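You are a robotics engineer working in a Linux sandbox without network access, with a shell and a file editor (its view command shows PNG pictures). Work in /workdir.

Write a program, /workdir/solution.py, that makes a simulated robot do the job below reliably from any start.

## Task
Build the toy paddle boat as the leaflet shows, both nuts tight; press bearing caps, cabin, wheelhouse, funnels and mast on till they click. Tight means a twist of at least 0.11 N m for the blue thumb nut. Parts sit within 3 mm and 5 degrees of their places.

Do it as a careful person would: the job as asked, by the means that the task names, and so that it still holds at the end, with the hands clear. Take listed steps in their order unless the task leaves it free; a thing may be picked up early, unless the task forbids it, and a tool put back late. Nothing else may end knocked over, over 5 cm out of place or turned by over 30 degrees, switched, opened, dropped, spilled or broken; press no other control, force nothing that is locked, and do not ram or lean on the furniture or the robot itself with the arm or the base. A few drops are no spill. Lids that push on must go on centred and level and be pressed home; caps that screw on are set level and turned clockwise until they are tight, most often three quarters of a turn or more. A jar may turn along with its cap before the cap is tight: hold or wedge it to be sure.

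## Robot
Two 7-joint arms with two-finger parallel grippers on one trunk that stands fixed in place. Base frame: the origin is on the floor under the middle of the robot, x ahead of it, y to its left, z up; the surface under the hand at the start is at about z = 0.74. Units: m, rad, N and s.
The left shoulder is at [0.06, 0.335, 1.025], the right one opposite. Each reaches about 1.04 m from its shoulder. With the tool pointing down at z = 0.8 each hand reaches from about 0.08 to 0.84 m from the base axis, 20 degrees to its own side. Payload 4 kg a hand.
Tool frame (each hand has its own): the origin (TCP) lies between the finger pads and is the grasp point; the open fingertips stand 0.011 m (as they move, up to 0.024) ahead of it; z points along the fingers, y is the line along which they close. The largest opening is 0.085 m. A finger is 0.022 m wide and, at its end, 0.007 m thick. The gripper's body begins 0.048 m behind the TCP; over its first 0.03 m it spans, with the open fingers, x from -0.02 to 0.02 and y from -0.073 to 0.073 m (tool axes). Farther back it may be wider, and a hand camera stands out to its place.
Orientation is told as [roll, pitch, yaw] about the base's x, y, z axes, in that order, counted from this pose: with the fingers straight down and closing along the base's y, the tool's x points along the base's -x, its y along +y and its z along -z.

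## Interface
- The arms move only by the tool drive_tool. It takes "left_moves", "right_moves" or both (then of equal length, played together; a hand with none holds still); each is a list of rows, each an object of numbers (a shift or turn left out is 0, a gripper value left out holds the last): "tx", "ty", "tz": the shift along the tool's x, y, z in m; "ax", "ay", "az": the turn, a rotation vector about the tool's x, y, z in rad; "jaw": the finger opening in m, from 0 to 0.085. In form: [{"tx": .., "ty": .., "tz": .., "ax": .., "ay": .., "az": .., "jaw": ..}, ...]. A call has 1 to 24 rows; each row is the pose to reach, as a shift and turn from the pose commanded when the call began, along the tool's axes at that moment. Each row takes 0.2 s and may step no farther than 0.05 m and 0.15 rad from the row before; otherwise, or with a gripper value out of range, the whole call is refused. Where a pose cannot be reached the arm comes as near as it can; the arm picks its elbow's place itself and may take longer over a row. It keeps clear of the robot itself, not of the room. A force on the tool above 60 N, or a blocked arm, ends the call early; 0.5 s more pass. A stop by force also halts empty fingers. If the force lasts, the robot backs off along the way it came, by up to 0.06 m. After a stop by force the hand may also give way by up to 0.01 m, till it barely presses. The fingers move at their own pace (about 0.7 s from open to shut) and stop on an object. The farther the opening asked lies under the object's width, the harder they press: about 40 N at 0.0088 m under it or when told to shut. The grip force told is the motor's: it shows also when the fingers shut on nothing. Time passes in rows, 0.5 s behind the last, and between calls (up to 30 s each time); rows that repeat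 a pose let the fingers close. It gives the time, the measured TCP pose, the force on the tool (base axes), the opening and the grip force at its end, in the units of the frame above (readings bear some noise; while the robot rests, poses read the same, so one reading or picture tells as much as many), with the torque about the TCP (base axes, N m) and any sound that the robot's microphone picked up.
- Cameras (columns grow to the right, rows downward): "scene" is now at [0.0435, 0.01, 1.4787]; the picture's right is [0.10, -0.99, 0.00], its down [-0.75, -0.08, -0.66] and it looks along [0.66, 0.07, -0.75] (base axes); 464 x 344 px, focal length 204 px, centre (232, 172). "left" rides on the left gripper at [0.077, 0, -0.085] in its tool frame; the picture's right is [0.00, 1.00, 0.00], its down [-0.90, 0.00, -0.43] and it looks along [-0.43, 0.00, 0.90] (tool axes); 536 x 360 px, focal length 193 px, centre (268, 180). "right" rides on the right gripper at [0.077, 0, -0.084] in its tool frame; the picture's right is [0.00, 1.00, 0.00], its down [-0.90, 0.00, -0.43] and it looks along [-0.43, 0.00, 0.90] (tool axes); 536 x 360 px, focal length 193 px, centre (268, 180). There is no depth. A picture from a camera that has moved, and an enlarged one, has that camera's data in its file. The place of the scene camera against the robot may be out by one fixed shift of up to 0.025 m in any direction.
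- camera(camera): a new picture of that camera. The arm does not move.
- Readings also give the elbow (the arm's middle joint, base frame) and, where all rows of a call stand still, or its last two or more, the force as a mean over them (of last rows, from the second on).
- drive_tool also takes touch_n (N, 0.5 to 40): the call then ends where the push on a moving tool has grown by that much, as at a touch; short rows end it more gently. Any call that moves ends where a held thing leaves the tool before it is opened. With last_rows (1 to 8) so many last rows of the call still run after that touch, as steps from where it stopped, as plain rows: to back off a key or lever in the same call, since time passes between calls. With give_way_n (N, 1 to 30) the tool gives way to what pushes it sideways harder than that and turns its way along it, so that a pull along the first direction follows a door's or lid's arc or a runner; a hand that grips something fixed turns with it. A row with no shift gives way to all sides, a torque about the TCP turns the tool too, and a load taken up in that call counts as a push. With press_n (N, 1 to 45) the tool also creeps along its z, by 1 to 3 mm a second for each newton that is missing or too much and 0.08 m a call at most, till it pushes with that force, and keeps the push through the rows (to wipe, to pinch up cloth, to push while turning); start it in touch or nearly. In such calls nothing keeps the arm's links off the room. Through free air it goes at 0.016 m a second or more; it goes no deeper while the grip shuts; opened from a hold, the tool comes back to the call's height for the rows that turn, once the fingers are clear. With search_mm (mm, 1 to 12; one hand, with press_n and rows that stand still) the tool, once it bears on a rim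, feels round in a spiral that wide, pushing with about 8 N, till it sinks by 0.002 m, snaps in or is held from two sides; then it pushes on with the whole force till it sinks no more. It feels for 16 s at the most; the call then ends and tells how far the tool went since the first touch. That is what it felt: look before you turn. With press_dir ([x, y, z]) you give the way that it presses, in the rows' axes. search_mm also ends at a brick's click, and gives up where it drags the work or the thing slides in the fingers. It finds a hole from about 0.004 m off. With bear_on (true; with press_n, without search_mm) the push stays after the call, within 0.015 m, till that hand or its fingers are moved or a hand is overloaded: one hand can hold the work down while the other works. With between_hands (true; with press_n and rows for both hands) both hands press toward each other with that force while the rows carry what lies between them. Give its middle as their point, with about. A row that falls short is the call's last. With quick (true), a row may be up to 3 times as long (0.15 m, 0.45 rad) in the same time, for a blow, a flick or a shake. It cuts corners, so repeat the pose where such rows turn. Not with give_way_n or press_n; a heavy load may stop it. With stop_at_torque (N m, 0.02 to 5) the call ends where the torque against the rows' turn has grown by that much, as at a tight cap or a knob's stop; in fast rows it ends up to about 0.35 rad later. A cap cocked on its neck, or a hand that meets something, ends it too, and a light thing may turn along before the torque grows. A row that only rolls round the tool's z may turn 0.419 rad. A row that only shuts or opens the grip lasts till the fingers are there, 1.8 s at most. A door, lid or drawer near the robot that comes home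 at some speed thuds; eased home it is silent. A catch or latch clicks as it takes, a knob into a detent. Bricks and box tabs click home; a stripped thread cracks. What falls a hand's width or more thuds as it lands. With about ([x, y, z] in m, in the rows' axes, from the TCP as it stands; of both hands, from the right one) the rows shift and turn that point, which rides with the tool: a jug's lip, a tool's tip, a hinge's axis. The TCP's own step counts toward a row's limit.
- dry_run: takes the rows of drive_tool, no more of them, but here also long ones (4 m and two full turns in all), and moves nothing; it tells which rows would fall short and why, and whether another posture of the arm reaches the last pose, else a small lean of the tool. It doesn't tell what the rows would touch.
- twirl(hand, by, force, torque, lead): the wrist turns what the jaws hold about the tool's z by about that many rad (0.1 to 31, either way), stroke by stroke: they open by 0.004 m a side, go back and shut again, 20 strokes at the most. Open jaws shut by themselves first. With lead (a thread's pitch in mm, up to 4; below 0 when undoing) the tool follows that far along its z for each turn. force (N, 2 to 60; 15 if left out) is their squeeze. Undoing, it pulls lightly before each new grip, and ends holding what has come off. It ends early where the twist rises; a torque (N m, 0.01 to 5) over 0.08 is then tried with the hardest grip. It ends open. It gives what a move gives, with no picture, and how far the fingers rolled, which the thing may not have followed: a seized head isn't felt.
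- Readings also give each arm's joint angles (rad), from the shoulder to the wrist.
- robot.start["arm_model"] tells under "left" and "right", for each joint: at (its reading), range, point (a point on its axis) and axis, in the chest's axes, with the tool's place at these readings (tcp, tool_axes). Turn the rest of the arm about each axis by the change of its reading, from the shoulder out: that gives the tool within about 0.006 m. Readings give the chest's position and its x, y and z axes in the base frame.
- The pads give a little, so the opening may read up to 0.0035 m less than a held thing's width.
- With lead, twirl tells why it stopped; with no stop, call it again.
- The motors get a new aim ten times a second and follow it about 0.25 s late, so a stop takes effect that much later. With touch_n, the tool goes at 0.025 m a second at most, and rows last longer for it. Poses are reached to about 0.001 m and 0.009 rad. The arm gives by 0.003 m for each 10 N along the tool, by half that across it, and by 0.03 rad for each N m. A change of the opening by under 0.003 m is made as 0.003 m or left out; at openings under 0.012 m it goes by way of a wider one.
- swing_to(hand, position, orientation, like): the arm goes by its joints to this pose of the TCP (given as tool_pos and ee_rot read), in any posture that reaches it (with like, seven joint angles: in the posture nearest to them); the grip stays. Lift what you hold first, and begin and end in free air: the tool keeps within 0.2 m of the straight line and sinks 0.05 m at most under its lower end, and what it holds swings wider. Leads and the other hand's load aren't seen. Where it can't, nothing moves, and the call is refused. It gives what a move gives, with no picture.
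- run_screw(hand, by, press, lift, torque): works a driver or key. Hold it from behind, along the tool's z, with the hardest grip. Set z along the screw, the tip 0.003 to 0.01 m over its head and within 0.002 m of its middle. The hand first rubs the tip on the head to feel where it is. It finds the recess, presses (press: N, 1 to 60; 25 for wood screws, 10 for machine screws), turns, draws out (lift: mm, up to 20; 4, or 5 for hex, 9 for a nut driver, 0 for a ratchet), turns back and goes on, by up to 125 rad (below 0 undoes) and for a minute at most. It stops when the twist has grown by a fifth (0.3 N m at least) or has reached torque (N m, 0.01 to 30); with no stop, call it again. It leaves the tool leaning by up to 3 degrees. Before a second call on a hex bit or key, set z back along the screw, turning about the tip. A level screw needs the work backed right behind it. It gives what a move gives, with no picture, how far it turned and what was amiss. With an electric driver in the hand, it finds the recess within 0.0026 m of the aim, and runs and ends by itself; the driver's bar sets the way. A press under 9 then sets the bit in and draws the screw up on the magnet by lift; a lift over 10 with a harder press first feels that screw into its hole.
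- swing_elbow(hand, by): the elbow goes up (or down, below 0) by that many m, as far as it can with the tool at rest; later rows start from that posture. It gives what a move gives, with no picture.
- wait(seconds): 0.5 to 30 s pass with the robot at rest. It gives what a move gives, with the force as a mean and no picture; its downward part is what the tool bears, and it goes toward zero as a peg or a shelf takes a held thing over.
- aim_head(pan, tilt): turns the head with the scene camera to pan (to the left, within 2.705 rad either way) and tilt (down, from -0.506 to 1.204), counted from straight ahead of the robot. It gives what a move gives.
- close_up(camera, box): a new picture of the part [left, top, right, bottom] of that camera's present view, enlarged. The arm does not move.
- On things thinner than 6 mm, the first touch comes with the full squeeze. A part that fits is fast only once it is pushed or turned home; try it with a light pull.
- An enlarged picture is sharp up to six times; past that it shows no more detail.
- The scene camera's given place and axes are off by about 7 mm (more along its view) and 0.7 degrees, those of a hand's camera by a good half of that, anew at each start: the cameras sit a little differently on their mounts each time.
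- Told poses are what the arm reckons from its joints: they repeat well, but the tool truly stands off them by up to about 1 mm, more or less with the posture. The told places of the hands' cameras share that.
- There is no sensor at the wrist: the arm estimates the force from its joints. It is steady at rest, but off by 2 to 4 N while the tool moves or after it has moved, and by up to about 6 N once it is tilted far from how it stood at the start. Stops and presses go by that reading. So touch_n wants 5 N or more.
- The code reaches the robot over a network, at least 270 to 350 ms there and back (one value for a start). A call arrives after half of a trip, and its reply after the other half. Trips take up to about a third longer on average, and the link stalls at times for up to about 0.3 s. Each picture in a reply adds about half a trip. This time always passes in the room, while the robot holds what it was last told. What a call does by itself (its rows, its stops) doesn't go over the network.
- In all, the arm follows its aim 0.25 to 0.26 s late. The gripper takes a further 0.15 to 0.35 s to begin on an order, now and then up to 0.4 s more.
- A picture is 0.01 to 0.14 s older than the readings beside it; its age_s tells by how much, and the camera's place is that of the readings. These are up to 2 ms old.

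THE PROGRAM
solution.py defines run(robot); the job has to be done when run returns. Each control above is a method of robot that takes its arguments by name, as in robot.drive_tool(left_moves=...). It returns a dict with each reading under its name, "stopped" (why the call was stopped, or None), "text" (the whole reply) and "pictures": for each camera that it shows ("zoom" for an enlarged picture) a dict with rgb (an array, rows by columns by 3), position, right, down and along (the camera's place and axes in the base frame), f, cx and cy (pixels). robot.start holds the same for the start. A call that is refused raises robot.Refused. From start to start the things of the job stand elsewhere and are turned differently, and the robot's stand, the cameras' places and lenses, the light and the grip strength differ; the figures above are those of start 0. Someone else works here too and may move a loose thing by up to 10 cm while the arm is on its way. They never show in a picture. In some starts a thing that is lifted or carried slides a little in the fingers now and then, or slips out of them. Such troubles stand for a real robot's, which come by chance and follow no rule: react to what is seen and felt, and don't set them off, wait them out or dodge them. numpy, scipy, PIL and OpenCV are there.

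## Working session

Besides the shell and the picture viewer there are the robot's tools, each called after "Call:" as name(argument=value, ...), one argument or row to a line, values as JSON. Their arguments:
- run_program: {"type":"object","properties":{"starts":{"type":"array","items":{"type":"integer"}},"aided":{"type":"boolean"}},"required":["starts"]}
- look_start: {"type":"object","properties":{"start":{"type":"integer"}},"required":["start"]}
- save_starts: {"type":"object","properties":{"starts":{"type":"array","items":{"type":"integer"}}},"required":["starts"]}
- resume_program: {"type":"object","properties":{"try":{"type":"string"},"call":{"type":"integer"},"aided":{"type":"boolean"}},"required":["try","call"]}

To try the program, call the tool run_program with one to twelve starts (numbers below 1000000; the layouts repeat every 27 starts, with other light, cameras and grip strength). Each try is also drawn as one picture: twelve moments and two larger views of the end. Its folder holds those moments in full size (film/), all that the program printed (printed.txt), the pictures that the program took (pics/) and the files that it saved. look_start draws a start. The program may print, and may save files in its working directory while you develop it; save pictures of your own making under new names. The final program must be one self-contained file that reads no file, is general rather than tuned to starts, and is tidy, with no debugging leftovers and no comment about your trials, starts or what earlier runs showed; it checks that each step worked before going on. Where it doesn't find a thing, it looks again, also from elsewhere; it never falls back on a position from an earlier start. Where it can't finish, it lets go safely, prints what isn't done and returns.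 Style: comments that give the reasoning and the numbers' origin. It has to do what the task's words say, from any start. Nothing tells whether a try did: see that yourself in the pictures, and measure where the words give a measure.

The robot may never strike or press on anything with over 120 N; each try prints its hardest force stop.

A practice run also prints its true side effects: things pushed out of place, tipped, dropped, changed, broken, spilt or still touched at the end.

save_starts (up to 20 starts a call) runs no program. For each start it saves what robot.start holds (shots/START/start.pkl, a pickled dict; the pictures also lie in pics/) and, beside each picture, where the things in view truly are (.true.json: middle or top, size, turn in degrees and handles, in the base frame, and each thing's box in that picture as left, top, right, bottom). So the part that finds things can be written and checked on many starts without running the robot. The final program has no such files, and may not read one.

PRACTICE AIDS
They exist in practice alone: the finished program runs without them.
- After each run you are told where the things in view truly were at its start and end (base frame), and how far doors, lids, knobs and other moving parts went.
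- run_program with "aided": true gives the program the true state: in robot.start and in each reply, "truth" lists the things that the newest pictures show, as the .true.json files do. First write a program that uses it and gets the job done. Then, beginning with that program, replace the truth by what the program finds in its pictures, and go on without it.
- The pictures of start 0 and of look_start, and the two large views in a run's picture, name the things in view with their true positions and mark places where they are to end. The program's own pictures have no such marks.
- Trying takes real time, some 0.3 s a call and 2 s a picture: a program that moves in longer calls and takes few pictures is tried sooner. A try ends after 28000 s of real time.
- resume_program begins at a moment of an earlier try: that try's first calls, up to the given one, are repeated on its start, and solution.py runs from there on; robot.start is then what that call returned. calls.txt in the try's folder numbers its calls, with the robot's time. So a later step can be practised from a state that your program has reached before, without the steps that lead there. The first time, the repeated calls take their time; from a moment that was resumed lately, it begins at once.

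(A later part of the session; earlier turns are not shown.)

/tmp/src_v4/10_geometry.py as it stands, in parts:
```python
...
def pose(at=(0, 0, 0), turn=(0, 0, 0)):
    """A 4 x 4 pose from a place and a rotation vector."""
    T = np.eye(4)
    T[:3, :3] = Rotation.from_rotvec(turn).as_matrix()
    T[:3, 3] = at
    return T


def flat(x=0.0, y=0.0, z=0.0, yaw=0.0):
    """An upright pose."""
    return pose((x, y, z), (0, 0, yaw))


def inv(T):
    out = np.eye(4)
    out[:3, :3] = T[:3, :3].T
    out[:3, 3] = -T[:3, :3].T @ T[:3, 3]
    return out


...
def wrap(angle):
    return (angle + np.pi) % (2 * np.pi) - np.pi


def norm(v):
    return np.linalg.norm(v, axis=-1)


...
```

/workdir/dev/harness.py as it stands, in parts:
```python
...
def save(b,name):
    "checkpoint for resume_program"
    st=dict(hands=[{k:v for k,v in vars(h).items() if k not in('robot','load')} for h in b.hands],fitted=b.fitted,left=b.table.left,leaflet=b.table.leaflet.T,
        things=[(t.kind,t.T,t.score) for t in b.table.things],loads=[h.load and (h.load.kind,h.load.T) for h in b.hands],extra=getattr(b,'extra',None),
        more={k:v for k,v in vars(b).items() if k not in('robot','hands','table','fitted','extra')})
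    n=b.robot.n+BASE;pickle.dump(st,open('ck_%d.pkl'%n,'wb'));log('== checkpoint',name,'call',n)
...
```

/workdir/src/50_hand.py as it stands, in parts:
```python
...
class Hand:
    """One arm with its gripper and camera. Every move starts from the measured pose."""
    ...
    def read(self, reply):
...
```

```bash
cd /workdir && sed -n 331,600p src/70_build.py
```

```text
        self.let_go(hand)
        self.locate_boat(hand)

    # ------------------------------------------------------------ fitting a part

    def aim(self, hand, step):
        """From a close look, the tool pose that puts the held part in its place."""
        place = self.place_of(step)
        seat = apply(self.boat.T @ place, grid((24, 24), (24, 24)))
        picture = hand.look(np.vstack([self.near_load(hand), seat]))
        self.measure_load(hand, picture, lifted=True)
        base = self.locate_fitted(hand, picture, step.on, place @ inv(step.place), (0.7, 0.7, 0.15, 0.001, 0.001, 0.005))
        return base.T @ step.place @ inv(hand.load.T)

    def lower(self, hand, step, seated):
        """Ease the part over its peg or into its pocket; True once it has gone down all the way."""
        hand.sound = ""
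        hand.move(shifted(seated, (0, 0, step.travel + 14)))
        hand.move(shifted(seated, (0, 0, step.travel + 3)))
        note("off", hand.at - seated[:3, 3], turn_of(hand.T @ inv(seated)) * 1000)
        touched = hand.creep(shifted(seated, (0, 0, -7)), 5)
        note("depth", step.kind, touched, hand.at - seated[:3, 3])
        # Heights are good to 2 mm; a part that lands on a peg or a rim stays 4 mm higher or more.
        limit = seated[2, 3] + REST[step.fit] + min(2.7, (step.travel - REST[step.fit]) / 2)
        # A firmer push slides it off a chamfer. Only on a rim is it worth feeling round, for that
        # drags the light boat along.
        for options in ({}, {"search_mm": 3}):
            if touched and hand.at[2] > limit:
                hand.press(10, **options)
                note("search", step.kind, options, hand.at - seated[:3, 3])
        return touched and hand.at[2] <= limit

    def press_home(self, hand, step, seated):
        """Press harder and harder; True once the part clicks, False if it skids off instead."""
        start = hand.at
        for force in (14, 22, 30, 38, 45):
            if hand.clicked or norm((hand.at - start)[:2]) > 2.5 or hand.at[2] < seated[2, 3] - 4:
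                break
            hand.press(force)
            note("press", step.kind, force, hand.at - seated[:3, 3], hand.clicked)
        hand.press(4)
        return hand.clicked

    def confirm(self, hand, kind, place):
        """See that a part that was let go lies in its place; looks twice before it says no."""
        for _ in range(2):
            T = self.boat.T @ place
            seen = self.locate_fitted(hand, hand.look(apply(T, SHAPES[kind].cloud * 1.3)), kind, place,
                                      (1.5, 1.5, 1.0, 0.02, 0.02, 0.02))
            # One view is good to some 3 mm; off its peg or pocket a part is 5 mm high or more.
            if seen.support > 0.5 and np.abs(seen.at - T[:3, 3]).max() < 4.5:
                return
            hand.move(self.over_boat(hand, hand.T))
            self.locate_boat(hand)
        raise Trouble(f"the {kind} doesn't lie in its place")

    def fit(self, step):
        """Bring a part, put it in its place, and press it home if it is one that clicks."""
        if len(self.fitted) == 1:
            self.shift_boat()
        place = self.place_of(step)
        hand = self.take(step.kind, lambda: self.boat.T @ place)
        holder = None

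        def view(height, back=0):
            T = shifted(self.boat.T @ place @ inv(hand.load.T), (0, 0, height))
            return shifted(T, -back * unit(T[:3, 0] * (1, 1, 0)))

        # The part hides its place unless it is held back; the deck does so even from close by.
        back = 90 if step.kind == "deck" else 0
        self.travel(hand, self.over_boat(hand, view(0, back or 45)))
        self.locate_boat(hand)
        hand.move(self.over_boat(hand, view(0, back)))
        if step.kind == "cap":      # the stern's arms overhang, so a push on them would tip the hull
            holder = self.other(hand)
            self.hold_boat(holder, [(68, 0, FLOOR)], [view(0), hand.T])
        for _ in range(3):
            hand.move(view(step.travel + 22, back))
            seated = self.aim(hand, step)
            if self.lower(hand, step, seated) and (step.fit != "click" or self.press_home(hand, step, seated)):
                break
            hand.move(self.over_boat(hand, shifted(hand.T, (0, 0, seated[2, 3] - hand.at[2]))))
            hand.move(self.over_boat(hand, view(0, back)))
            self.locate_boat(hand)
        else:
            raise Trouble(f"the {step.kind} doesn't go into its place")
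        self.boat.T = shifted(self.boat.T, (hand.at - seated[:3, 3]) * (1, 1, 0))     # it went along with the part
        self.let_go(hand)
        if holder:
            self.unhold(holder)
        if step.fit != "click":     # a click has told already
            self.thread_left = REST[step.fit]
            self.confirm(hand, step.kind, shifted(place, (0, 0, self.thread_left)))
        self.fitted.append((step.kind, self.place_of(step)))
        self.table.left[step.kind] -= 1
        self.boat.shape = self.table.shapes["hull"] = Shape().add(self.boat.shape).add(SHAPES[step.kind], self.place_of(step))

    def tighten(self, step):
        """Run a nut down with the hand on its side of the boat while the other one holds the boat."""
        self.shift_boat()
        place, grip = self.place_of(step), GRIPS["nut"][0]
        side = (self.boat.T @ place)[1, 3] - apply(self.boat.T, (np.mean(STUDS), 0, 0))[1]
        hand = self.hands[int(side < 0)]

        def stance(at):
            # The strokes run clockwise from here, so the camera stays on the side away from the other hand.
            T = grip_pose(grip, hand.outward(flat(*at)) + 1.05 + 1.3 * hand.sign)
            return shifted(T, at)

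        self.use(hand)
        self.travel(hand, self.over_boat(hand, stance((self.boat.T @ place)[:3, 3])), jaw=40)
        self.locate_boat(hand)
        T = stance((self.boat.T @ place)[:3, 3])
        spots = [(-92, -28), (-92, 28)] if place[0, 3] > 0 else [(70, -24), (70, 24), (91, 0)]
        self.hold_boat(self.other(hand), [(x, y, RIM + DECK_TOP) for x, y in spots],
                       [T @ pose((0, 0, -up), (0, 0, roll)) for roll in np.linspace(0, 2.7, 7) for up in (0, 30)])
        for _ in range(8):
            hand.move(shifted(T, (0, 0, 20)), jaw=grip.width + 10)
            picture = hand.look(apply(self.boat.T @ place, grid((22, 22), (22, 22), (20, 20))))
            nut = self.locate_fitted(hand, picture, "nut", shifted(place, (0, 0, max(self.thread_left, 0))),
                                     (1.5, 1.5, 0.3, 0.004, 0.004, 0))
            T = stance(nut.at)
            if hand.creep(T, 7, step=4):
                raise Trouble("the fingers met something on their way down to the nut")
            reply = self.robot.twirl(hand=hand.side, by=15, force=15, torque=TIGHT, lead=PITCH)
            hand.read(reply)
            self.thread_left -= PITCH * reply["fingers rolled"] / (2 * np.pi)
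            note("twirl", self.thread_left, reply["fingers rolled"], hand.at - T[:3, 3], yaw_of(T), yaw_of(hand.T))
            hand.move(shifted(hand.T, (0, 0, 20)))
            # Tight only if a fresh grip can't turn it on, and only at the end of the thread.
            if "rose" in str(reply["stopped"]) and reply["fingers rolled"] < 0.3:
                if self.thread_left > 1.5:
                    raise Trouble("the nut jams before it is down")
                self.unhold(self.other(hand))
                return
        raise Trouble("the nut does not get tight")

    # ------------------------------------------------------------ fallen and boxed-in parts

    def look_round(self, kind, place):
        """The part of this kind that lies any way round near a place, or None."""
        def stations(hand, tilt):
            # The tool keeps its attitude, so that the camera's errors are the same in all four views.
            heading = flat(place[0], place[1], TABLE_Z + 280, hand.outward(flat(*place)))
            T = tool_pose((0, 0, 0), yaw_of(heading), tilt)
            eyes = apply(heading, [(-120, 0, 0), (0, 105, 0), (70, 0, 0), (0, -105, 0)])
            poses = [shifted(T, eye - (T @ hand.mount)[:3, 3]) for eye in eyes]
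            return hand, [P for P in poses if hand.spare_reach(P) > 10
                          and clearance(P, 85, self.table.leaflet.points, 20) > 15]

        nearer = sorted(self.hands, key=lambda hand: norm(hand.shoulder - place))
        hand, poses = max((stations(*each) for each in product(nearer, (0.3, 0.45, 0.6))), key=lambda s: len(s[1]))
        if len(poses) < 2:
            return None
        self.use(hand)
        reach = 30 + norm(SHAPES[kind].cloud - SHAPES[kind].middle).max()
        heats = []
        for T in poses:
            self.travel(hand, T, jaw=85)
            picture = hand.look(place + grid((reach, reach), (reach, reach)))
            hiders = self.hiders(hand, picture) + [self.table.leaflet.body]
            heats.append((picture, oddness(picture, kind, self.table.things, hiders)))
        middle = odd_middle(heats, place)
        thing = sight(kind, middle, [(p, self.table.blockers(p, middle, self.table.things)) for p, _ in heats])
        note("sight", kind, place, middle, thing.score, thing.T[2, :3], apply(thing.T, thing.shape.middle), thing.points[:, 2].min())
        for picture, _ in heats: trace(picture, thing.shape, thing.T, None)  # dev
        return thing if thing.score > 0.8 * Table.SURE else None

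    def relocate(self, plan, T):
        """Carry out one of plan_rescues' plans; gives the part as it is seen at its new place."""
        hand, thing = plan.hand, plan.thing
        note("rescue", thing.kind, hand.side, plan.cost, plan.grip, plan.opening, "take", (thing.T @ plan.take)[2, :3], yaw_of(thing.T @ plan.take), "put", (T @ plan.take)[2, :3], yaw_of(T @ plan.take), T[:3, 3], T[2, :3])
        self.use(hand)
        self.travel(hand, shifted(thing.T @ plan.take, (0, 0, 55)), jaw=max(plan.opening, 60))
        picture = hand.look(np.vstack([thing.points - 7, thing.points + 7]))
        blockers = self.table.blockers(picture, thing.at, [t for t in self.table.things if t is not thing])
        start = hunt(thing.shape, [thing.T], grid((6, 0.7), (6, 0.7)), picture, blockers, 0.7)
        seen = refine(thing.shape, Guess(thing.T, (3, 3, 0.3, 1e-4, 1e-4, 0.02)), picture, blockers, start)
        note("stray", seen.support, seen.at - thing.at)
        trace(picture, thing.shape, seen.T, blockers)
        if seen.support < 0.4:
            raise Trouble(f"the {thing.kind} is not where it lay")
        thing.T = seen.T
        self.lift_off(plan)
        self.set_down(hand, T @ inv(hand.load.T), room=20)
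        thing = self.look_round(thing.kind, apply(T, thing.shape.middle))
        if not thing:
            raise Trouble(f"the {plan.thing.kind} is not where it was put")
        self.table.things.append(standing(thing) or thing)
        return self.table.things[-1]

    def bring_out(self, thing):
        """Stand a part up at a free place, by quarter turns; if it is boxed in, move a neighbour first."""
        for _ in range(6):
            loose = sorted((t for t in self.table.things if t.kind != "hull" and norm(t.at - thing.at) < 120),
                           key=lambda t: (t is not thing, norm(t.at - thing.at)))
            plan, T = next((found for t in loose for found in plan_rescues(self.hands, t, self.table)), (None, None))
            if not plan:
                break
            moved = self.relocate(plan, T)
            if plan.thing is thing:
                thing = moved
                if standing(thing):
                    return
        raise Trouble(f"no hand can get the {thing.kind} out and upright")

    # ------------------------------------------------------------ the whole job

    def free_hands(self):
        """Take the hands off the boat, put back what they hold and park them."""
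        for hand in self.hands:
            hand.set_jaw(None)      # for fresh readings
            if hand.squeeze < 8 or hand.width < 3:
                hand.load = None
            if not hand.load and hand.at[2] < 950:
                if hand.width > 2:
                    hand.set_jaw(hand.width + 4)
                hand.rise(70)
        for hand in self.hands:
            if hand.load:
                hand.rise(25)
                self.use(hand)
                self.set_down(hand, hand.home)
        for hand in self.hands:
            self.park(hand)

    def recover(self, kind):
        """After trouble with a part of this kind: look everything over again and stand up what has fallen."""
        table = self.table
        before = list(table.things)
        self.free_hands()
        table.things = table.of_kind("hull")
        views = self.survey()
        if self.missing(["hull"]):      # something may lie on it
            table.things += [t for t in before if t.kind == "hull"]
        # A cap or a nut that has turned over looks much the same from afar.
        doubtful = [t for t in table.of_kind(kind) if t.kind != "hull" and all(norm(t.at - b.at) > 6 for b in before)]
        for thing in doubtful:
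            table.things.remove(thing)
            seen = self.look_round(kind, thing.at + thing.shape.middle[2] * UP)
            table.things.append(seen and standing(seen) or seen or thing)
        for lost in self.missing(PINCHES):
            heats = [(picture, oddness(picture, lost, table.things, hiders)) for picture, hiders in views]
            note("odd", lost, [p[:2] for p in odd_places(heats)[:9]])
            for place in odd_places(heats)[:6]:
                seen = self.look_round(lost, place) if self.missing([lost]) else None
                if seen:
                    table.things.append(standing(seen) or seen)
        while fallen := [t for t in table.things if not standing(t)]:
            self.bring_out(fallen[0])

    def persist(self, action, step):
        """Do a step, putting things right and trying again after each mishap."""
        for attempt in range(6):
            try:
                if attempt:
                    self.recover(step.kind)
                return action(step)
            except (Trouble, self.robot.Refused) as trouble:
                note("TROUBLE", trouble)
                print(f"Trouble with the {step.kind}: {trouble}.")
        raise Trouble(f"the {step.kind} could not be fitted")
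```

```bash
cd /workdir && cat dev/harness.py dev/full.py dev/inject.py dev/off.py; cat tools/mk.sh tools/res.sh tools/final.py tools/ed.py tools/shots.py tools/joints.py
```

```text
# ======== development harness (not in the final program) ========
import pickle, time, traceback
np.set_printoptions(precision=2, suppress=True, linewidth=220)
SHOTS = []
def log(*a):
    with open('log.txt', 'a') as f: print(*a, file=f)
class Spy:
    def __init__(s, robot):
        s._r = robot; s.start = robot.start; s.Refused = robot.Refused; s.n = 0; s.truth = robot.start.get('truth'); s.calls=[]
    def __getattr__(s, name):
        def call(**kw):
            r = getattr(s._r, name)(**kw); s.n += 1
            if r.get('truth'): s.truth = r['truth']
            s.calls.append((name,kw,{k:v for k,v in r.items() if k!='pictures'}))
            if name not in ('camera', 'close_up'):
                side = kw.get('hand') or ('right' if 'right_moves' in kw else 'left')
                extra = [l for l in r['text'].split('\n') if not l.startswith(('left_', 'right_', 'chest', 'head', 'time_s', 'left joints', 'right joints'))]
                opts = {k: v for k, v in kw.items() if not k.endswith('_moves') and k not in('hand','press_dir')}
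                rows = kw.get(side + '_moves')
                if rows: opts['n'] = len(rows); opts['d'] = [round(rows[-1].get(k, 0) * 1000, 1) for k in ('tx', 'ty', 'tz', 'az')]; opts['jaw'] = rows[-1].get('jaw')
                log('  #%d' % (s.n+BASE), side[0], name[:5], *['%s=%s'%kv for kv in opts.items() if kv[1] is not None], '->', np.array(r[side + '_tool_pos']) * 1000, 'F', r[side + '_contact_force'], 'Tz', r[side + '_torque'][2], 'w', round(r[side + '_width'] * 1000, 1), r[side + '_grasp_force'], (r['stopped'] or '')[:60], [e[:300] for e in extra if not e.startswith('stopped in')] or '')
            return r
        return call
_look = Hand.look
def look(self, *a, **k):
    p = _look(self, *a, **k)
    SHOTS.append(dict(rgb=p.rgb.astype('u1'), f=p.f, cx=p.centre[0] + .5, cy=p.centre[1] + .5, camera=p.camera, tool=p.tool, width=p.width, hand=self.side, tag='#%d' % (self.robot.n+BASE), truth=self.robot.truth))
    log('  #%d picture %d zoom %.1f' % (self.robot.n+BASE, len(SHOTS) - 1, p.f / 193.4)); p.index = len(SHOTS) - 1
    return p
Hand.look = look
_run = run
def run(robot):
    spy = Spy(robot)
    try: _run(spy)
    except BaseException:
        log(traceback.format_exc()); print(traceback.format_exc()[-400:])
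    finally:
        pickle.dump(SHOTS, open('shots.pkl', 'wb')); pickle.dump(spy.calls, open('calls.pkl', 'wb'))
def note(*a): log('*',*[round(float(x),3) if isinstance(x,(float,np.floating)) else x for x in a])
def trace(p,shape,T,blockers):
    SHOTS[p.index].setdefault('marks',[]).append(p.edges(shape,T,blockers)[1].astype('f4'))
def save(b,name):
    "checkpoint for resume_program"
    st=dict(hands=[{k:v for k,v in vars(h).items() if k not in('robot','load')} for h in b.hands],fitted=b.fitted,left=b.table.left,leaflet=b.table.leaflet.T,
        things=[(t.kind,t.T,t.score) for t in b.table.things],loads=[h.load and (h.load.kind,h.load.T) for h in b.hands],extra=getattr(b,'extra',None),
        more={k:v for k,v in vars(b).items() if k not in('robot','hands','table','fitted','extra')})
    n=b.robot.n+BASE;pickle.dump(st,open('ck_%d.pkl'%n,'wb'));log('== checkpoint',name,'call',n)
def restore(robot):
    import base64
    st=pickle.loads(base64.b64decode(STATE));b=Builder.__new__(Builder);b.robot=robot;b.hands=[]
    for d,l in zip(st['hands'],st['loads']):
        h=Hand.__new__(Hand);vars(h).update(d);h.robot=robot;h.aim=d.get('aim',d['T']);h.load=l and Thing(l[0],SHAPES[l[0]],l[1]);b.hands.append(h)
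    b.fitted=st['fitted'];b.table=Table(st['leaflet']);b.table.left=st['left'];b.extra=st['extra'];vars(b).update(st['more'])
    whole=Shape()
    for k,T in b.fitted: whole.add(SHAPES[k],T)
    b.table.shapes['hull']=whole
    b.table.things=[Thing(k,b.table.shapes[k],T,s) for k,T,s in st['things']]
    return b
STATE=None;BASE=0
def go(b,first=0,last=99):
    for k,step in list(enumerate(STEPS))[first:last]:
        note('=== step',k,step.kind)
        b.persist(b.fit,step)
        if step.fit=='screw':
            save(b,'nut set %d'%k);b.persist(b.tighten,step)
        save(b,'step %d'%k)
    b.free_hands()
def run(robot):
    if STATE:
        b=restore(robot);go(b,len(b.fitted)-1)
    else:
        b=Builder(robot);b.get_ready();save(b,'survey');go(b)
# development test: the hand lets go of some parts on purpose while carrying them
ARMED=[];DROPS=4
_move=Hand.move
def _dropping_move(self,T,jaw=None,**k):
    if self.load and ARMED and norm((T[:3,3]-self.at)[:2])>25:
        share=ARMED[0]
        if share>1: ARMED[0]=share-1
        else:
            ARMED.pop();poses=self.line(T,40)[:20]+[T]*3;cut=int(share*(len(poses)-3))
            if cut: self.drive(poses[:cut])
            self.drive(poses[cut:cut+4],min(85,self.width+22));note('DEV DROP',self.load.kind,self.at)
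            raise Trouble('let go on purpose')
    return _move(self,T,jaw,**k)
Hand.move=_dropping_move
_recover=Builder.recover
def _saving_recover(b,kind):
    b.extra['recover']=kind;save(b,'recover '+kind);b.extra['recover']=None
    _recover(b,kind);note('recovered',kind)
Builder.recover=_saving_recover
def run(robot):
    if STATE:
        b=restore(robot)
        if b.extra['recover']:
            kind=b.extra['recover'];b.extra['recover']=None;b.extra['drops'].pop(b.extra['k'],None)
            try: _recover(b,kind);note('recovered',kind)
            except Trouble as e:
                note('TROUBLE',e)
                if ONLY: return
            if ONLY: b.persist(b.fit,STEPS[b.extra['k']]);b.free_hands();return
    else:
        b=Builder(robot);b.get_ready()
        rng=np.random.default_rng(int(abs(b.boat.at[0]*700+b.boat.at[1]*100)))
        b.extra=dict(k=0,recover=None,drops={int(k):rng.uniform(0,1.4) for k in rng.choice(len(STEPS),DROPS,replace=False)})
        note('drops',b.extra['drops']);save(b,'survey')
    for k,step in list(enumerate(STEPS))[b.extra['k']:]:
        note('=== step',k,step.kind);b.extra['k']=k
        ARMED[:]=[b.extra['drops'].pop(k)] if k in b.extra['drops'] else []
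        try:
            b.persist(b.fit,step)
            if step.fit=='screw': b.persist(b.tighten,step)
        except Trouble as e:
            note('GIVEN UP',step.kind);print('GIVEN UP',step.kind)
            if step.kind in('deck','cabin','wheelhouse'): break
            b.free_hands();b.table.left[step.kind]-=1;b.table.things=[t for t in b.table.things if standing(t)]
        b.extra['k']=k+1;save(b,'step %d'%k)
    b.free_hands()
ONLY=True
# offline helpers: load the sources and saved pictures
import glob,pickle,json,time,sys
for _f in sorted(glob.glob('/workdir/src/[0-9]*.py')): exec(compile(open(_f).read(),_f,'exec'))
np.set_printoptions(precision=2,suppress=True,linewidth=200)
NAMES={'red boat hull':'hull','steel ballast weight':'weight','orange float block':'float','yellow paddle wheel':'wheel','cream deck':'deck','green sailor':'green sailor','purple sailor':'purple sailor','orange life ring':'ring','black bearing cap':'cap','blue thumb nut':'nut','white cabin':'cabin','blue wheelhouse':'wheelhouse','red funnel':'funnel','yellow mast':'mast'}
def pics(run):
    out=[]
    for s in pickle.load(open(f'/workdir/runs/{run}/shots.pkl','rb')):
        p=Picture(s,s['camera'],s['tool'],s['width']);p.side=s['hand'];p.truth=s['truth'];p.info=s;out.append(p)
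    return out
def tpose(t):
    k=NAMES.get(t['name']) or ('mast' if 'mast' in t['name'] else None)
    if k is None: return None,None
    T=flat(t['centre'][0]*1e3,t['centre'][1]*1e3,740,np.radians(t['yaw']))
    if k=='hull':T=T@flat(27.5,0)
    if k=='wheelhouse':T=T@flat(-1,0)
    return k,T
def truths(run):
    out=[];other={}
    for n,kw,r in pickle.load(open(f'/workdir/runs/{run}/calls.pkl','rb')):
        for t in r.get('truth') or []:
            if 'centre' not in t: continue
            k,T=tpose(t)
            if k is None: other[t['name']]=t;continue
            if not any(k==a and norm(T[:3,3]-b[:3,3])<5 for a,b in out): out.append((k,T))
    return out,other
def draw(p,items,sc=2,col=(0,255,0)):
    im=cv2.resize(np.clip(p.rgb,0,255).astype('u1'),None,fx=sc,fy=sc,interpolation=cv2.INTER_CUBIC)
    for it in items:
        sh,T=it[:2]
        for q in p.edges(SHAPES[sh] if isinstance(sh,str) else sh,T)[1]:
            x,y=((q+.5)*sc).astype(int);im[y,x]=it[2] if len(it)>2 else col
    return im
def show(ims,cols,name='a'):
    h=max(i.shape[0] for i in ims);w=max(i.shape[1] for i in ims)
    ims=[np.pad(i,((0,h-i.shape[0]),(0,w-i.shape[1]),(0,0))) for i in ims]
    while len(ims)%cols: ims.append(ims[0]*0)
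    cv2.imwrite(f'/workdir/view/{name}.png',np.vstack([np.hstack(ims[i:i+cols]) for i in range(0,len(ims),cols)])[:,:,::-1])
SURVEYS=[d.split('/')[-1] for d in sorted(glob.glob('/workdir/runs/01[12]_*'))]
#!/bin/bash
# mk.sh [experiment.py]: development build of solution.py
cd /workdir; cat src/[0-9]*.py "$@" dev/harness.py > solution.py; python3 -m py_compile solution.py
#!/bin/bash
# res.sh RUN CALL exp.py : development build that resumes from a checkpoint
cd /workdir; cat src/[0-9]*.py $3 dev/harness.py > solution.py
echo "STATE='$(base64 -w0 runs/$1/ck_$2.pkl)';BASE=$2" >> solution.py; python3 -m py_compile solution.py
import glob,re
out=[]
for f in sorted(glob.glob('/workdir/src/[0-9]*.py')):
    for l in open(f):
        if re.match(r'\s*(note|trace)\(',l) or l.rstrip().endswith('# dev'): continue
        out.append(l)
s=''.join(out);open('/workdir/solution.py','w').write(s);compile(s,'solution.py','exec')
print(len(out),'lines; long:',[i+1 for i,l in enumerate(out) if len(l.rstrip())>120]);print([l for l in out if re.search(r'\b(note|trace|truth)\b',l)])
def sub(f,a,b):
    f='/workdir/'+f;s=open(f).read(); assert s.count(a)==1,(f,a,s.count(a)); open(f,'w').write(s.replace(a,b))
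def between(f,a,b,new):
    "replace from the start of a up to the start of b"
    f='/workdir/'+f;s=open(f).read();assert s.count(a)==1,(a,s.count(a));i=s.index(a);j=s.index(b,i+1) if b else len(s);open(f,'w').write(s[:i]+new+s[j:])
G,P,V,F,H,L,B=['src/'+n for n in ('10_geometry.py','20_parts.py','30_vision.py','40_find.py','50_hand.py','60_plan.py','70_build.py')]
import sys,pickle,numpy as np,cv2
# usage: shots.py run cols scale idx...   (pictures are shown turned by 180 degrees)
S=pickle.load(open(f'/workdir/runs/{sys.argv[1]}/shots.pkl','rb'))
cols=int(sys.argv[2]);sc=float(sys.argv[3])
idx=[]
for a in sys.argv[4:]:
    if ':' in a: i,j=a.split(':');idx+=list(range(int(i),min(int(j),len(S))))
    else: idx.append(int(a))
ims=[]
for i in idx:
    im=np.zeros((360,536,3),np.uint8);x=S[i]['rgb'][:360,:536];im[:x.shape[0],:x.shape[1]]=x
    im=cv2.resize(im,None,fx=sc,fy=sc,interpolation=cv2.INTER_CUBIC if sc>1 else cv2.INTER_AREA)
    for m,c in zip(S[i].get('marks',[]),((0,255,0),(255,0,255),(0,255,255))):
        for q in m: im[min(int((q[1]+.5)*sc),im.shape[0]-1),min(int((q[0]+.5)*sc),im.shape[1]-1)]=c
    cv2.putText(im,f"{i} {S[i]['tag']}",(4,16),0,0.55,(255,255,0),1);ims.append(im)
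while len(ims)%cols: ims.append(ims[0]*0)
cv2.imwrite('/workdir/view/a.png',np.vstack([np.hstack(ims[i:i+cols]) for i in range(0,len(ims),cols)])[:,:,::-1])
print(len(S))
import pickle,sys,numpy as np
np.set_printoptions(precision=2,suppress=True,linewidth=200)
run,side,a,b=sys.argv[1],sys.argv[2],int(sys.argv[3]),int(sys.argv[4]);base=int(sys.argv[5]) if len(sys.argv)>5 else 0
C=pickle.load(open(f'/workdir/runs/{run}/calls.pkl','rb'));last=None
for i in range(a-1-base,min(len(C),b-base)):
    n,kw,r=C[i]
    if side+'_moves' in kw or kw.get('hand')==side:
        if side+'_tool_pos' not in r: print(i+1+base,n,r['text'][:200]);continue
        p=np.array(r[side+'_tool_pos'])*1e3
        if last is not None and np.abs(p-last).max()<1.5: continue
        last=p
        print(i+1+base,n[:5],len(kw.get(side+'_moves',[])),p.round(),np.array(r[side+'_ee_rot']),np.array(r[side+'_joint angles']),'el',np.array(r[side+'_elbow']),*[l[:110] for l in r['text'].split('\n') if not l.startswith(('left_','right_','chest','head','time_s','left joints','right joints'))])
```

```bash
cd /workdir && ls runs/025_start81 && grep -n '^\*' runs/025_start81/printed.txt | grep -v 'pose' | cut -c1-220 | tail -150; df -h /workdir | tail -1; free -m
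```

```text
calls.pkl
calls.txt
ck_1001.pkl
ck_1121.pkl
ck_1165.pkl
ck_1242.pkl
ck_1248.pkl
ck_1318.pkl
ck_1352.pkl
ck_1394.pkl
ck_143.pkl
ck_1447.pkl
ck_1468.pkl
ck_1479.pkl
ck_1566.pkl
ck_1576.pkl
ck_1624.pkl
ck_1672.pkl
ck_1720.pkl
ck_1768.pkl
ck_1827.pkl
ck_1849.pkl
ck_1874.pkl
ck_188.pkl
ck_1896.pkl
ck_1919.pkl
ck_1943.pkl
ck_233.pkl
ck_278.pkl
ck_328.pkl
ck_339.pkl
ck_37.pkl
ck_422.pkl
ck_434.pkl
ck_585.pkl
ck_617.pkl
ck_66.pkl
ck_689.pkl
ck_808.pkl
ck_86.pkl
ck_882.pkl
ck_98.pkl
film
film.png
log.txt
pics
printed.txt
shots.pkl
solution.py
/dev/vda        252G  8.3G   73G  11% /
               total        used        free      shared  buff/cache   available
Mem:            3984         364        3495          13         364        3619
Swap:              0           0           0
```

```bash
cd /workdir && grep -n -B12 -A3 'TROUBLE the ring is not' runs/025_start81/log.txt | cut -c1-230 | head -60; python3 tools/shots.py 025_start81 2 1.5 774 775 797 798
```

```text
2980-  #1568 r drive n=20 d=[-4.8, -21.4, 0.0, -2751.5] jaw=0.06 -> [592.  -10.8 857.6] F [5.4, 1.1, 0.0] Tz -0.2 w 60.5 0.1  
2981-  #1569 r drive n=15 d=[8.9, 12.5, -1.5, -1926.5] jaw=0.06 -> [578.9 -18.5 858. ] F [4.0, 1.6, 0.6] Tz -0.18 w 60.5 0.0  
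2982-  #1570 r drive n=2 d=[-3.5, -0.0, 22.2, 0.7] -> [578.5 -18.9 835.1] F [3.2, 1.4, 0.5] Tz -0.17 w 60.5 0.0  
2983-  #1571 picture 773 zoom 1.4
2984-  #1572 picture 774 zoom 6.0
2985-* inspect ring [(0.866, array([ 0.14, -0.48, -0.01]), 0.0)]
2986-  #1573 r drive n=2 d=[1.7, 0.4, -10.7, -0.5] jaw=0.046 -> [578.8 -19.3 846.1] F [3.0, 2.6, 1.6] Tz -0.24 w 46.5 0.1  
2987-  #1574 r drive touch_n=7 n=22 d=[-12.0, 0.0, 79.7, -0.5] -> [578.3 -19.3 765.5] F [2.0, 2.9, 0.3] Tz -0.09 w 46.5 0.0  
2988-  #1575 r drive n=3 d=[0.0, 0.0, 0.0, 0.0] jaw=0.023 -> [578.5 -19.3 766. ] F [2.3, 2.9, 0.4] Tz -0.1 w 33.3 37.3  
2989-  #1576 picture 775 zoom 5.4
2990-* load ring 0.199 [-0.16 -0.03  0.02] [-0.53  1.13  0.  ] [0.16 0.13 0.14]
2991-* slid ring 0 0.202 [-0.17 -0.02  0.02] [-0.52  1.14  0.  ]
2992:* TROUBLE the ring is not in the fingers as it should be
2993-== checkpoint recover ring call 1576
2994-  #1577 l drive n=3 d=[0.0, 0.0, 0.0, 0.0] -> [ 520.2  429.  1009.7] F [-1.0, 0.8, 0.7] Tz 0.12 w 85.3 0.1  
2995-  #1578 r drive n=3 d=[0.0, 0.0, 0.0, 0.0] -> [578.5 -19.3 766. ] F [2.3, 3.1, 0.6] Tz -0.11 w 33.3 37.5  
--
3073-* plan ring right 4.735 34.0 46.0 tilt 0.149 yaw 0.262 1.34
3074-  #1617 r drive n=5 d=[31.0, -109.8, 63.2, 279.5] jaw=0.06 -> [578.9 -18.8 857.3] F [3.5, 1.7, 1.8] Tz -0.05 w 60.5 0.0  
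3075-  #1618 r drive n=2 d=[-3.1, 0.1, 21.6, 0.7] -> [579.6 -19.1 835.9] F [4.4, 1.6, 2.6] Tz -0.14 w 60.5 0.0  
3076-  #1619 picture 796 zoom 1.4
3077-  #1620 picture 797 zoom 6.0
3078-* inspect ring [(0.874, array([ 0.22, -0.49,  0.01]), 3.14)]
3079-  #1621 r drive n=2 d=[1.5, 0.4, -10.5, 0.7] jaw=0.046 -> [579.1 -19.1 846.5] F [4.4, 2.1, -1.4] Tz -0.17 w 46.5 0.1  
3080-  #1622 r drive touch_n=7 n=22 d=[-11.9, 0.2, 79.8, 0.7] -> [580.1 -19.4 765.8] F [5.4, 0.4, 1.2] Tz 0.02 w 46.5 0.0  
3081-  #1623 r drive n=3 d=[0.0, 0.0, 0.0, 0.0] jaw=0.023 -> [580.2 -19.5 766.1] F [5.3, 0.5, 1.6] Tz 0.02 w 33.3 38.4  
3082-  #1624 picture 798 zoom 5.4
3083-* load ring 0.202 [-0.28  0.    0.  ] [-0.05  0.41 -0.  ] [0.17 0.13 0.15]
3084-* slid ring 0 0.199 [-0.28  0.   -0.  ] [-0.04  0.41 -0.  ]
3085:* TROUBLE the ring is not in the fingers as it should be
3086-== checkpoint recover ring call 1624
3087-  #1625 l drive n=3 d=[0.0, 0.0, 0.0, 0.0] -> [ 520.4  430.5 1009.8] F [-2.3, -0.1, 0.2] Tz 0.07 w 85.3 0.1  
3088-  #1626 r drive n=3 d=[0.0, 0.0, 0.0, 0.0] -> [580.2 -19.4 766.1] F [5.2, 0.5, 1.8] Tz 0.03 w 33.3 37.9  
--
3166-* plan ring right 4.094 34.0 46.0 tilt 0.149 yaw 0.261 1.35
3167-  #1665 r drive n=5 d=[30.4, -110.3, 63.3, 277.0] jaw=0.06 -> [579.2 -18.3 857.8] F [3.1, 1.8, 1.0] Tz -0.11 w 60.5 0.0  
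3168-  #1666 r drive n=2 d=[-3.4, 0.3, 21.7, 1.0] -> [578.6 -19.4 835.5] F [4.8, 1.4, 0.4] Tz -0.08 w 60.5 0.1  
3169-  #1667 picture 819 zoom 1.4
3170-  #1668 picture 820 zoom 6.0
3171-* inspect ring [(0.885, array([-0.13, -0.3 ,  0.01]), -1.05)]
3172-  #1669 r drive n=2 d=[1.6, 0.2, -10.4, 1.0] jaw=0.046 -> [579.5 -19.7 846.5] F [3.9, 0.6, 0.8] Tz -0.04 w 46.5 0.0  
3173-  #1670 r drive touch_n=7 n=22 d=[-12.1, -0.2, 79.6, 1.0] -> [579.1 -19.5 765.5] F [2.7, 1.6, 0.6] Tz 0.01 w 46.5 0.0  
3174-  #1671 r drive n=3 d=[0.0, 0.0, 0.0, 0.0] jaw=0.023 -> [579.3 -19.4 766. ] F [5.1, 1.7, 1.5] Tz 0.02 w 32.8 36.9  
3175-  #1672 picture 821 zoom 5.4
3176-* load ring 0.274 [ 0.1  -0.02  0.  ] [0.1 0.8 0. ] [0.16 0.13 0.14]
3177-* slid ring 0 0.271 [ 0.1  -0.02  0.  ] [0.11 0.79 0.  ]
3178:* TROUBLE the ring is not in the fingers as it should be
3179-== checkpoint recover ring call 1672
3180-  #1673 l drive n=3 d=[0.0, 0.0, 0.0, 0.0] -> [ 519.7  430.1 1008.9] F [-1.5, 1.1, 0.9] Tz 0.0 w 85.3 0.1  
3181-  #1674 r drive n=3 d=[0.0, 0.0, 0.0, 0.0] -> [579.3 -19.4 765.9] F [5.0, 1.8, 1.7] Tz 0.03 w 32.8 37.0  
--
3259-* plan ring right 4.471 34.0 46.0 tilt 0.149 yaw 0.246 1.352
3260-  #1713 r drive n=5 d=[30.7, -108.5, 63.0, 293.9] jaw=0.06 -> [579.  -18.7 858. ] F [2.8, 1.9, -0.2] Tz -0.12 w 60.5 0.0  
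3261-  #1714 r drive n=2 d=[-3.2, 0.2, 22.1, 0.3] -> [579.7 -19.  835.3] F [3.9, 2.4, 0.5] Tz -0.04 w 60.5 0.2  
3262-  #1715 picture 842 zoom 1.4
3263-  #1716 picture 843 zoom 6.0
3264-* inspect ring [(0.877, array([-0.13, -0.  , -0.01]), -2.11)]
3265-  #1717 r drive n=2 d=[1.4, -0.0, -10.8, 0.3] jaw=0.046 -> [580.  -19.  846.6] F [3.2, 3.2, 1.7] Tz -0.16 w 46.5 0.0  
3266-  #1718 r drive touch_n=7 n=22 d=[-12.2, -0.0, 79.8, 0.3] -> [579.5 -18.8 765.8] F [3.6, 1.1, 2.1] Tz -0.01 w 46.5 0.0  
3267-  #1719 r drive n=3 d=[0.0, 0.0, 0.0, 0.0] jaw=0.023 -> [579.7 -18.8 766.2] F [3.3, 1.2, 2.3] Tz 0.0 w 32.8 36.7  
916
```

View /workdir/view/a.png

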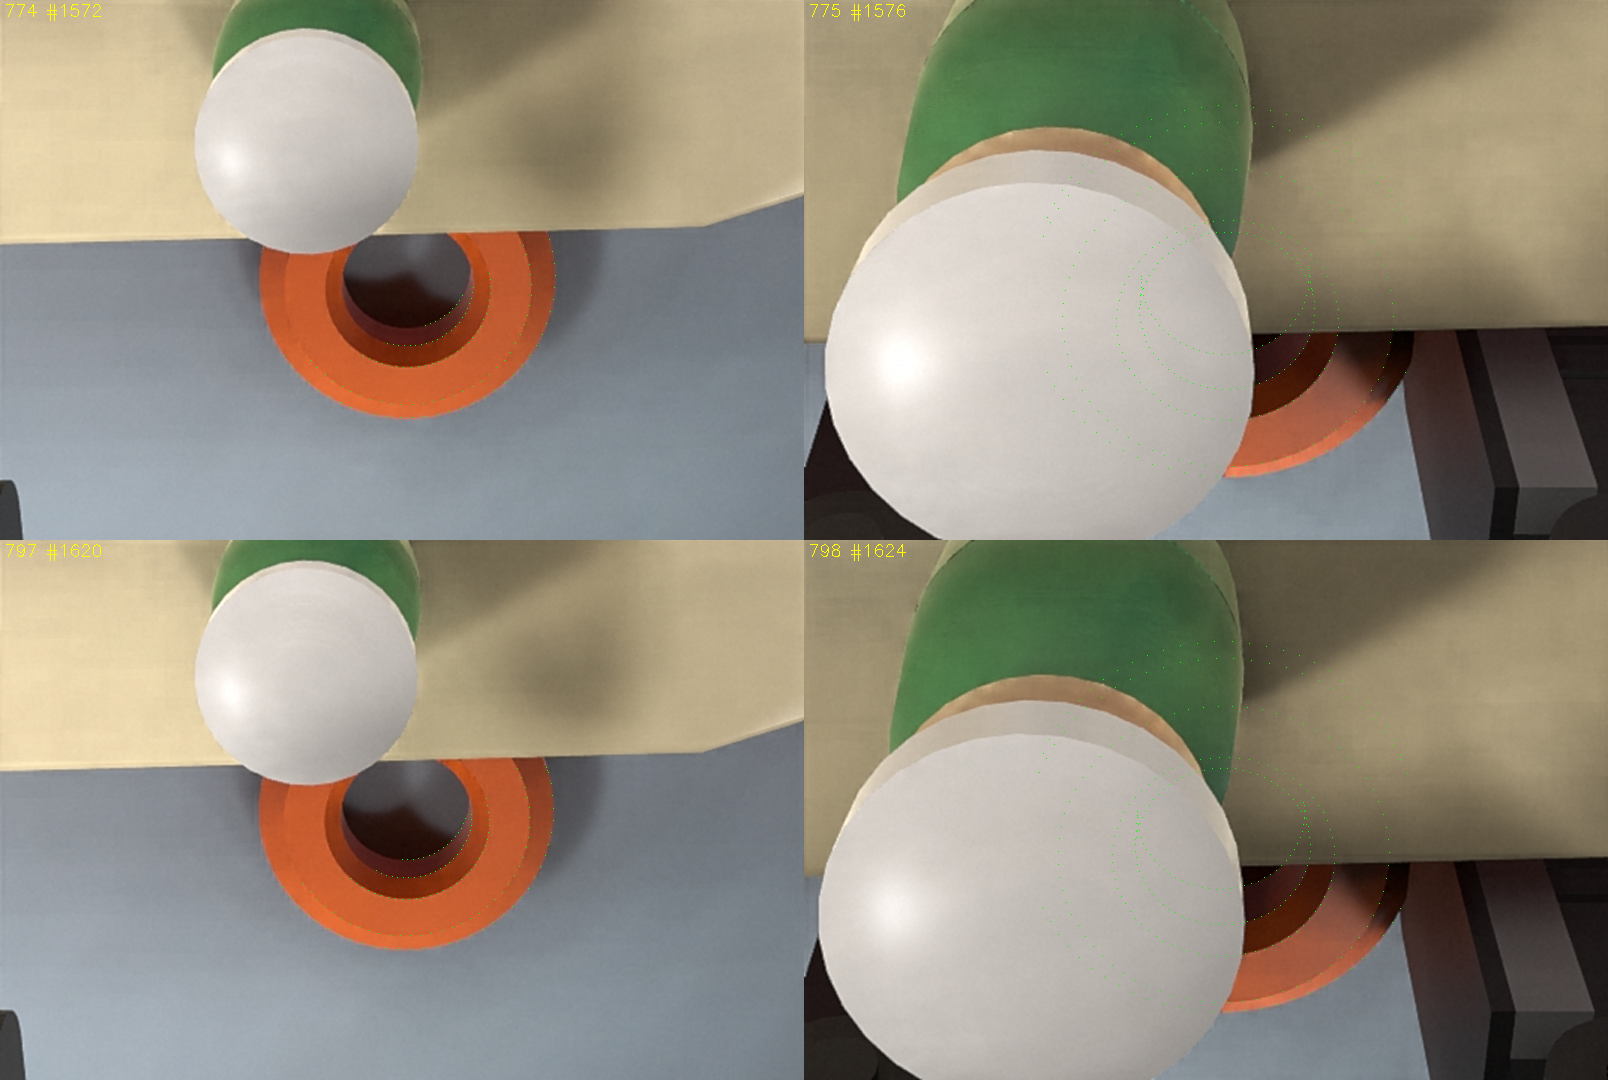

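```bash
cd /workdir && cp -r src /tmp/src_v5 && cat > /tmp/post.py <<'EOF'
exec(open('/workdir/dev/off.py').read())
st=pickle.load(open(glob.glob('/workdir/shots/*/start.pkl')[0],'rb'))
class R_: start=st
hands={s:Hand(R_,s) for s in('left','right')}
for s in hands:
    m=st['arm_model'][s];print(s,'at',np.array(m['at']),'\nrange',np.array(m['range']).tolist(),'\n',np.array(m['point']),'\n',np.array(m['axis']),m['tcp'],m['tool_axes'],hands[s].wrist_back,hands[s].roll_sign)
def posture(h,T):
    d=T[:3,3]-h.wrist_back*T[:3,2]-h.shoulder;L=norm(d)
    a=np.arccos(np.clip((L*L+314.**2-421.**2)/(2*L*314),-1,1))
    pitch=np.arccos(d[2]/L)+a
    F=flat(yaw=np.arctan2(d[1],d[0]))@pose(turn=(0,pitch,0))
    tw,be,ro=Rotation.from_matrix((inv(F)@T)[:3,:3]).as_euler('ZYZ')
    return L,tw,be,wrap(ro-np.pi)
rows=[]
for run in ['025_start84','025_start85','025_start95','025_start96','025_start87','023_start54']:
    for i,(n,kw,r) in enumerate(pickle.load(open(f'/workdir/runs/{run}/calls.pkl','rb'))):
        for s,h in hands.items():
            if s+'_moves' in kw and s+'_tool_pos' in r:
                h.read(r);rows.append((h.sign,)+posture(h,h.T)+tuple(h.joints)+(h.T[2,0],i,int(run[-2:])))
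rows=np.array(rows);np.save('/tmp/rows.npy',rows)
for sg in (1,-1):
    q=rows[rows[:,0]==sg];print(sg,len(q))
    for r in q[::max(1,len(q)//25)]: print(r[1:5],r[5:12],r[12:])
EOF
OMP_NUM_THREADS=1 python3 /tmp/post.py; grep -l dry_run runs/*/calls.txt | head
```

```text
left at [-0.1   0.22 -0.58  1.55  0.12  1.41  2.65] 
range [[-3.05433, 3.05433], [-2.19911, 2.19911], [-3.05433, 3.05433], [0.03491, 2.53073], [-3.05433, 3.05433], [-2.04204, 2.04204], [-3.05433, 3.05433]] 
 [[ 0.06  0.33 -0.13]
 [ 0.06  0.34  0.  ]
 [ 0.1   0.35  0.21]
 [ 0.15  0.34  0.41]
 [ 0.33  0.24  0.38]
 [ 0.42  0.19  0.36]
 [ 0.42  0.19  0.19]] 
 [[ 0.    0.   -1.  ]
 [-0.1   1.    0.  ]
 [ 0.22  0.02  0.98]
 [ 0.45  0.88 -0.12]
 [ 0.87 -0.47 -0.17]
 [ 0.47  0.88  0.  ]
 [-0.    0.   -1.  ]] [0.4174, 0.1925, 0.0505] [[-1.0, -0.0001, 0.0009], [-0.0001, 1.0, 0.0005], [-0.0009, 0.0005, -1.0]] 309.50025848131367 1.0
right at [-0.27  0.54 -0.87  1.49  0.43  1.3   2.49] 
range [[-3.05433, 3.05433], [-2.19911, 2.19911], [-3.05433, 3.05433], [0.03491, 2.53073], [-3.05433, 3.05433], [-2.04204, 2.04204], [-3.05433, 3.05433]] 
 [[ 0.06 -0.33 -0.13]
 [ 0.06 -0.34  0.  ]
 [ 0.16 -0.37  0.18]
 [ 0.26 -0.39  0.36]
 [ 0.42 -0.27  0.31]
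 [ 0.5  -0.21  0.28]
 [ 0.5  -0.21  0.12]] 
 [[ 0.    0.    1.  ]
 [ 0.27  0.96  0.  ]
 [-0.5   0.14 -0.86]
 [-0.46  0.79  0.4 ]
 [-0.77 -0.58  0.26]
 [-0.6   0.8  -0.  ]
 [-0.    0.    1.  ]] [0.5036, -0.2063, -0.0269] [[-1.0, 0.0012, -0.002], [0.0012, 1.0, -0.0006], [0.002, -0.0006, -1.0]] 309.50042003202515 -1.0
1 1935
[552.04   0.12   0.79   0.16] [0.25 0.42 0.11 1.47 0.04 0.79 0.23] [ 0.42  0.   84.  ]
[236.21  -3.04   1.67  -3.1 ] [-0.7   1.93 -1.5   2.53 -0.03 -1.62  1.81] [  0.96 213.    84.  ]
[666.8   -0.     1.16  -0.35] [-0.37  1.35 -1.2   0.86 -1.99 -1.45  2.34] [ -0. 335.  84.]
[564.31   0.09   0.6   -0.24] [-0.12  1.24 -1.3   1.4  -1.69 -1.2   2.14] [  0.3 613.   84. ]
[521.9   -0.16   0.52   0.31] [ 0.26  0.59 -0.11  1.59 -0.05  0.52  0.23] [  0.44 760.    84.  ]
[673.27  -0.02   1.11   0.13] [-0.14  1.04  0.02  0.83 -0.04  1.12  0.15] [  0.15 134.    85.  ]
[644.91  -0.     1.12   0.34] [ 0.12  1.01 -0.18  1.01  0.16  1.13  0.26] [  0. 311.  85.]
[646.7   -0.06   0.59   0.14] [ 0.06  1.09  0.05  1.01 -0.15  0.59  0.2 ] [  0.43 642.    85.  ]
[706.09  -0.03   0.86   0.05] [ 0.71  1.1  -0.11  0.6   0.09  0.84  0.01] [  0.57 794.    85.  ]
[641.12  -0.     1.12   1.3 ] [ 0.17  1.   -0.2   1.04  0.18  1.12  1.2 ] [  0. 113.  95.]
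[680.1    0.     1.28  -0.27] [ 0.34  1.07  0.27  0.81 -0.24  1.29 -0.15] [ -0. 246.  95.]
[681.83  -0.01   1.3   -0.25] [ 0.29  1.06  0.15  0.79 -0.14  1.3  -0.18] [  0. 364.  95.]
[236.28  -2.88   1.27  -3.1 ] [-0.78  1.24 -1.16  2.53 -0.23 -1.26  1.15] [  0.89 499.    95.  ]
[599.4   -0.04   1.26   0.15] [-0.81  0.85 -1.68  1.22 -2.09 -1.64  2.6 ] [  0.27 709.    95.  ]
[664.13   0.     1.24  -0.14] [ 0.29  1.34 -1.45  0.89 -1.83 -1.62  2.48] [   0. 1121.   95.]
[587.13  -0.01   1.14   1.53] [-0.48  1.03 -1.24  1.29 -2.19 -1.45 -2.24] [   0. 1528.   95.]
[533.68   0.14   0.54  -0.25] [-0.17  0.93 -1.17  1.52 -1.87 -1.    2.15] [   0.44 1796.     95.  ]
[634.93   0.06   1.13  -0.42] [-0.02  1.15 -1.37  1.06 -1.92 -1.53  2.17] [   0.15 2028.     95.  ]
[565.6   -0.     0.85  -0.24] [ 0.52  0.88  0.17  1.42 -0.18  0.85 -0.1 ] [  0. 142.  96.]
[528.66  -0.03   1.14   0.22] [-0.96  0.98 -1.73  1.53 -2.1  -1.65  2.49] [  0.1 256.   96. ]
[634.63   0.01   1.12   0.54] [-0.34  1.48 -1.79  1.05 -1.52 -1.79  3.06] [  0.02 421.    96.  ]
[469.79  -0.01   0.47   0.03] [ 0.19  0.74 -0.05  1.79  0.06  0.47 -0.02] [ 0.15 51.   87.  ]
[669.19  -0.     1.24  -0.2 ] [ 0.26  1.03  0.03  0.87 -0.03  1.24 -0.18] [  0. 179.  87.]
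[643.61  -0.     1.14  -2.35] [ 0.52  1.    0.42  1.04 -0.38  1.17 -2.12] [ -0. 399.  87.]
[596.83   0.01   1.26  -0.02] [ 0.46  0.39  0.73  1.28 -0.32  1.29  0.24] [  0.27 725.    87.  ]
[737.22  -0.     1.76  -0.91] [ 0.35  1.34  0.35  0.03 -0.35  1.76 -0.9 ] [ 0.01 94.   54.  ]
-1 1339
[556.82  -0.1    0.78  -0.19] [ 0.01  0.46 -0.23  1.44  0.26  0.79  0.08] [ 0.42 10.   84.  ]
[656.46  -0.     1.1    1.81] [ 0.64  1.1   0.36  0.97 -0.36  1.11 -1.62] [ -0. 317.  84.]
[684.89  -0.     1.28   0.25] [ 0.52  1.1  -0.02  0.78  0.02  1.27 -0.25] [ -0. 466.  84.]
[641.82   0.12   1.01  -0.82] [ 0.32  1.05 -0.52  1.04  0.41  1.03  0.53] [  0.15 567.    84.  ]
[654.91   0.17   1.04  -0.6 ] [ 0.3   0.94 -0.54  0.96  0.34  1.05  0.34] [  0.3 792.   84. ]
[650.52  -0.     1.09  -1.01] [ 0.51  1.06 -0.09  1.    0.09  1.08  0.96] [ -0. 270.  85.]
[689.07   0.     1.33   0.91] [ 0.59  1.08  0.09  0.75 -0.08  1.32 -0.87] [ -0. 429.  85.]
[659.92  -0.01   0.91   0.02] [ 0.66  1.03 -0.34  0.94  0.37  0.92 -0.2 ] [  0.3 581.   85. ]
[642.52   0.14   0.76  -0.28] [ 0.4   0.94 -0.37  1.04  0.28  0.76  0.05] [  0.44 775.    85.  ]
[686.34  -0.     1.32   1.49] [ 0.4   1.07 -0.13  0.76  0.12  1.31 -1.53] [  0. 280.  95.]
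[620.73   0.1    0.98  -0.67] [ 0.18  0.94 -0.47  1.15  0.35  1.    0.4 ] [  0.15 571.    95.  ]
[697.64   0.42   1.43   1.06] [ 0.13  1.26 -0.08  0.66 -0.35  1.41 -1.08] [ -0.44 740.    95.  ]
[358.56   0.     0.46  -0.01] [-0.39  0.99 -1.73  2.15 -1.85 -1.27  1.89] [  0.3 900.   95. ]
[237.19   2.93   1.37  -3.13] [-0.76  1.59 -1.49  2.53 -0.29 -1.48  1.52] [   0.93 1007.     95.  ]
[619.26   0.1    1.01  -0.67] [-0.08  1.48 -1.84  1.15 -1.53 -1.71  3.07] [   0.14 1151.     95.  ]
[521.22  -0.01   0.69   0.01] [-0.29  1.15 -1.57  1.57 -1.76 -1.38  2.23] [   0.29 1244.     95.  ]
[517.99  -0.05   0.59   0.19] [-0.23  1.54 -1.68  1.59 -1.47 -1.61  2.04] [   0.15 1327.     95.  ]
[613.74   0.1    0.99  -0.68] [-0.11  1.46 -1.8   1.17 -1.57 -1.68  3.06] [   0.15 1425.     95.  ]
[393.65  -0.01   0.49   0.01] [-0.62  1.07 -1.72  2.03 -1.8  -1.36  1.94] [   0.3 1648.    95. ]
[475.55  -0.04   0.19   0.04] [-0.42  1.56 -1.71  1.74 -1.21 -1.49  2.09] [   0.43 1731.     95.  ]
[282.07  -2.94   1.74  -3.04] [-0.18  1.53 -0.77  2.4   0.05 -1.83  0.86] [   0.95 1971.     95.  ]
[594.21   0.     1.24   0.01] [-0.05  0.34 -0.07  1.28  0.02  1.24 -0.01] [  0.28 209.    96.  ]
[612.66  -0.47   0.75   1.08] [ 0.69  0.93 -0.05  1.21  0.53  0.75 -1.11] [  0.43 238.    87.  ]
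[452.55  -0.29   0.08   0.32] [ 0.48  0.62  0.01  1.85  0.16  0.07 -0.18] [  0.56 418.    87.  ]
[595.18  -0.01   1.25   0.01] [-0.12  0.35 -0.17  1.27  0.07  1.25 -0.05] [  0.28 544.    87.  ]
[534.44   0.09   0.71  -0.27] [-0.05  0.68 -0.61  1.53  0.48  0.77 -0.16] [  0.3 876.   87. ]
```

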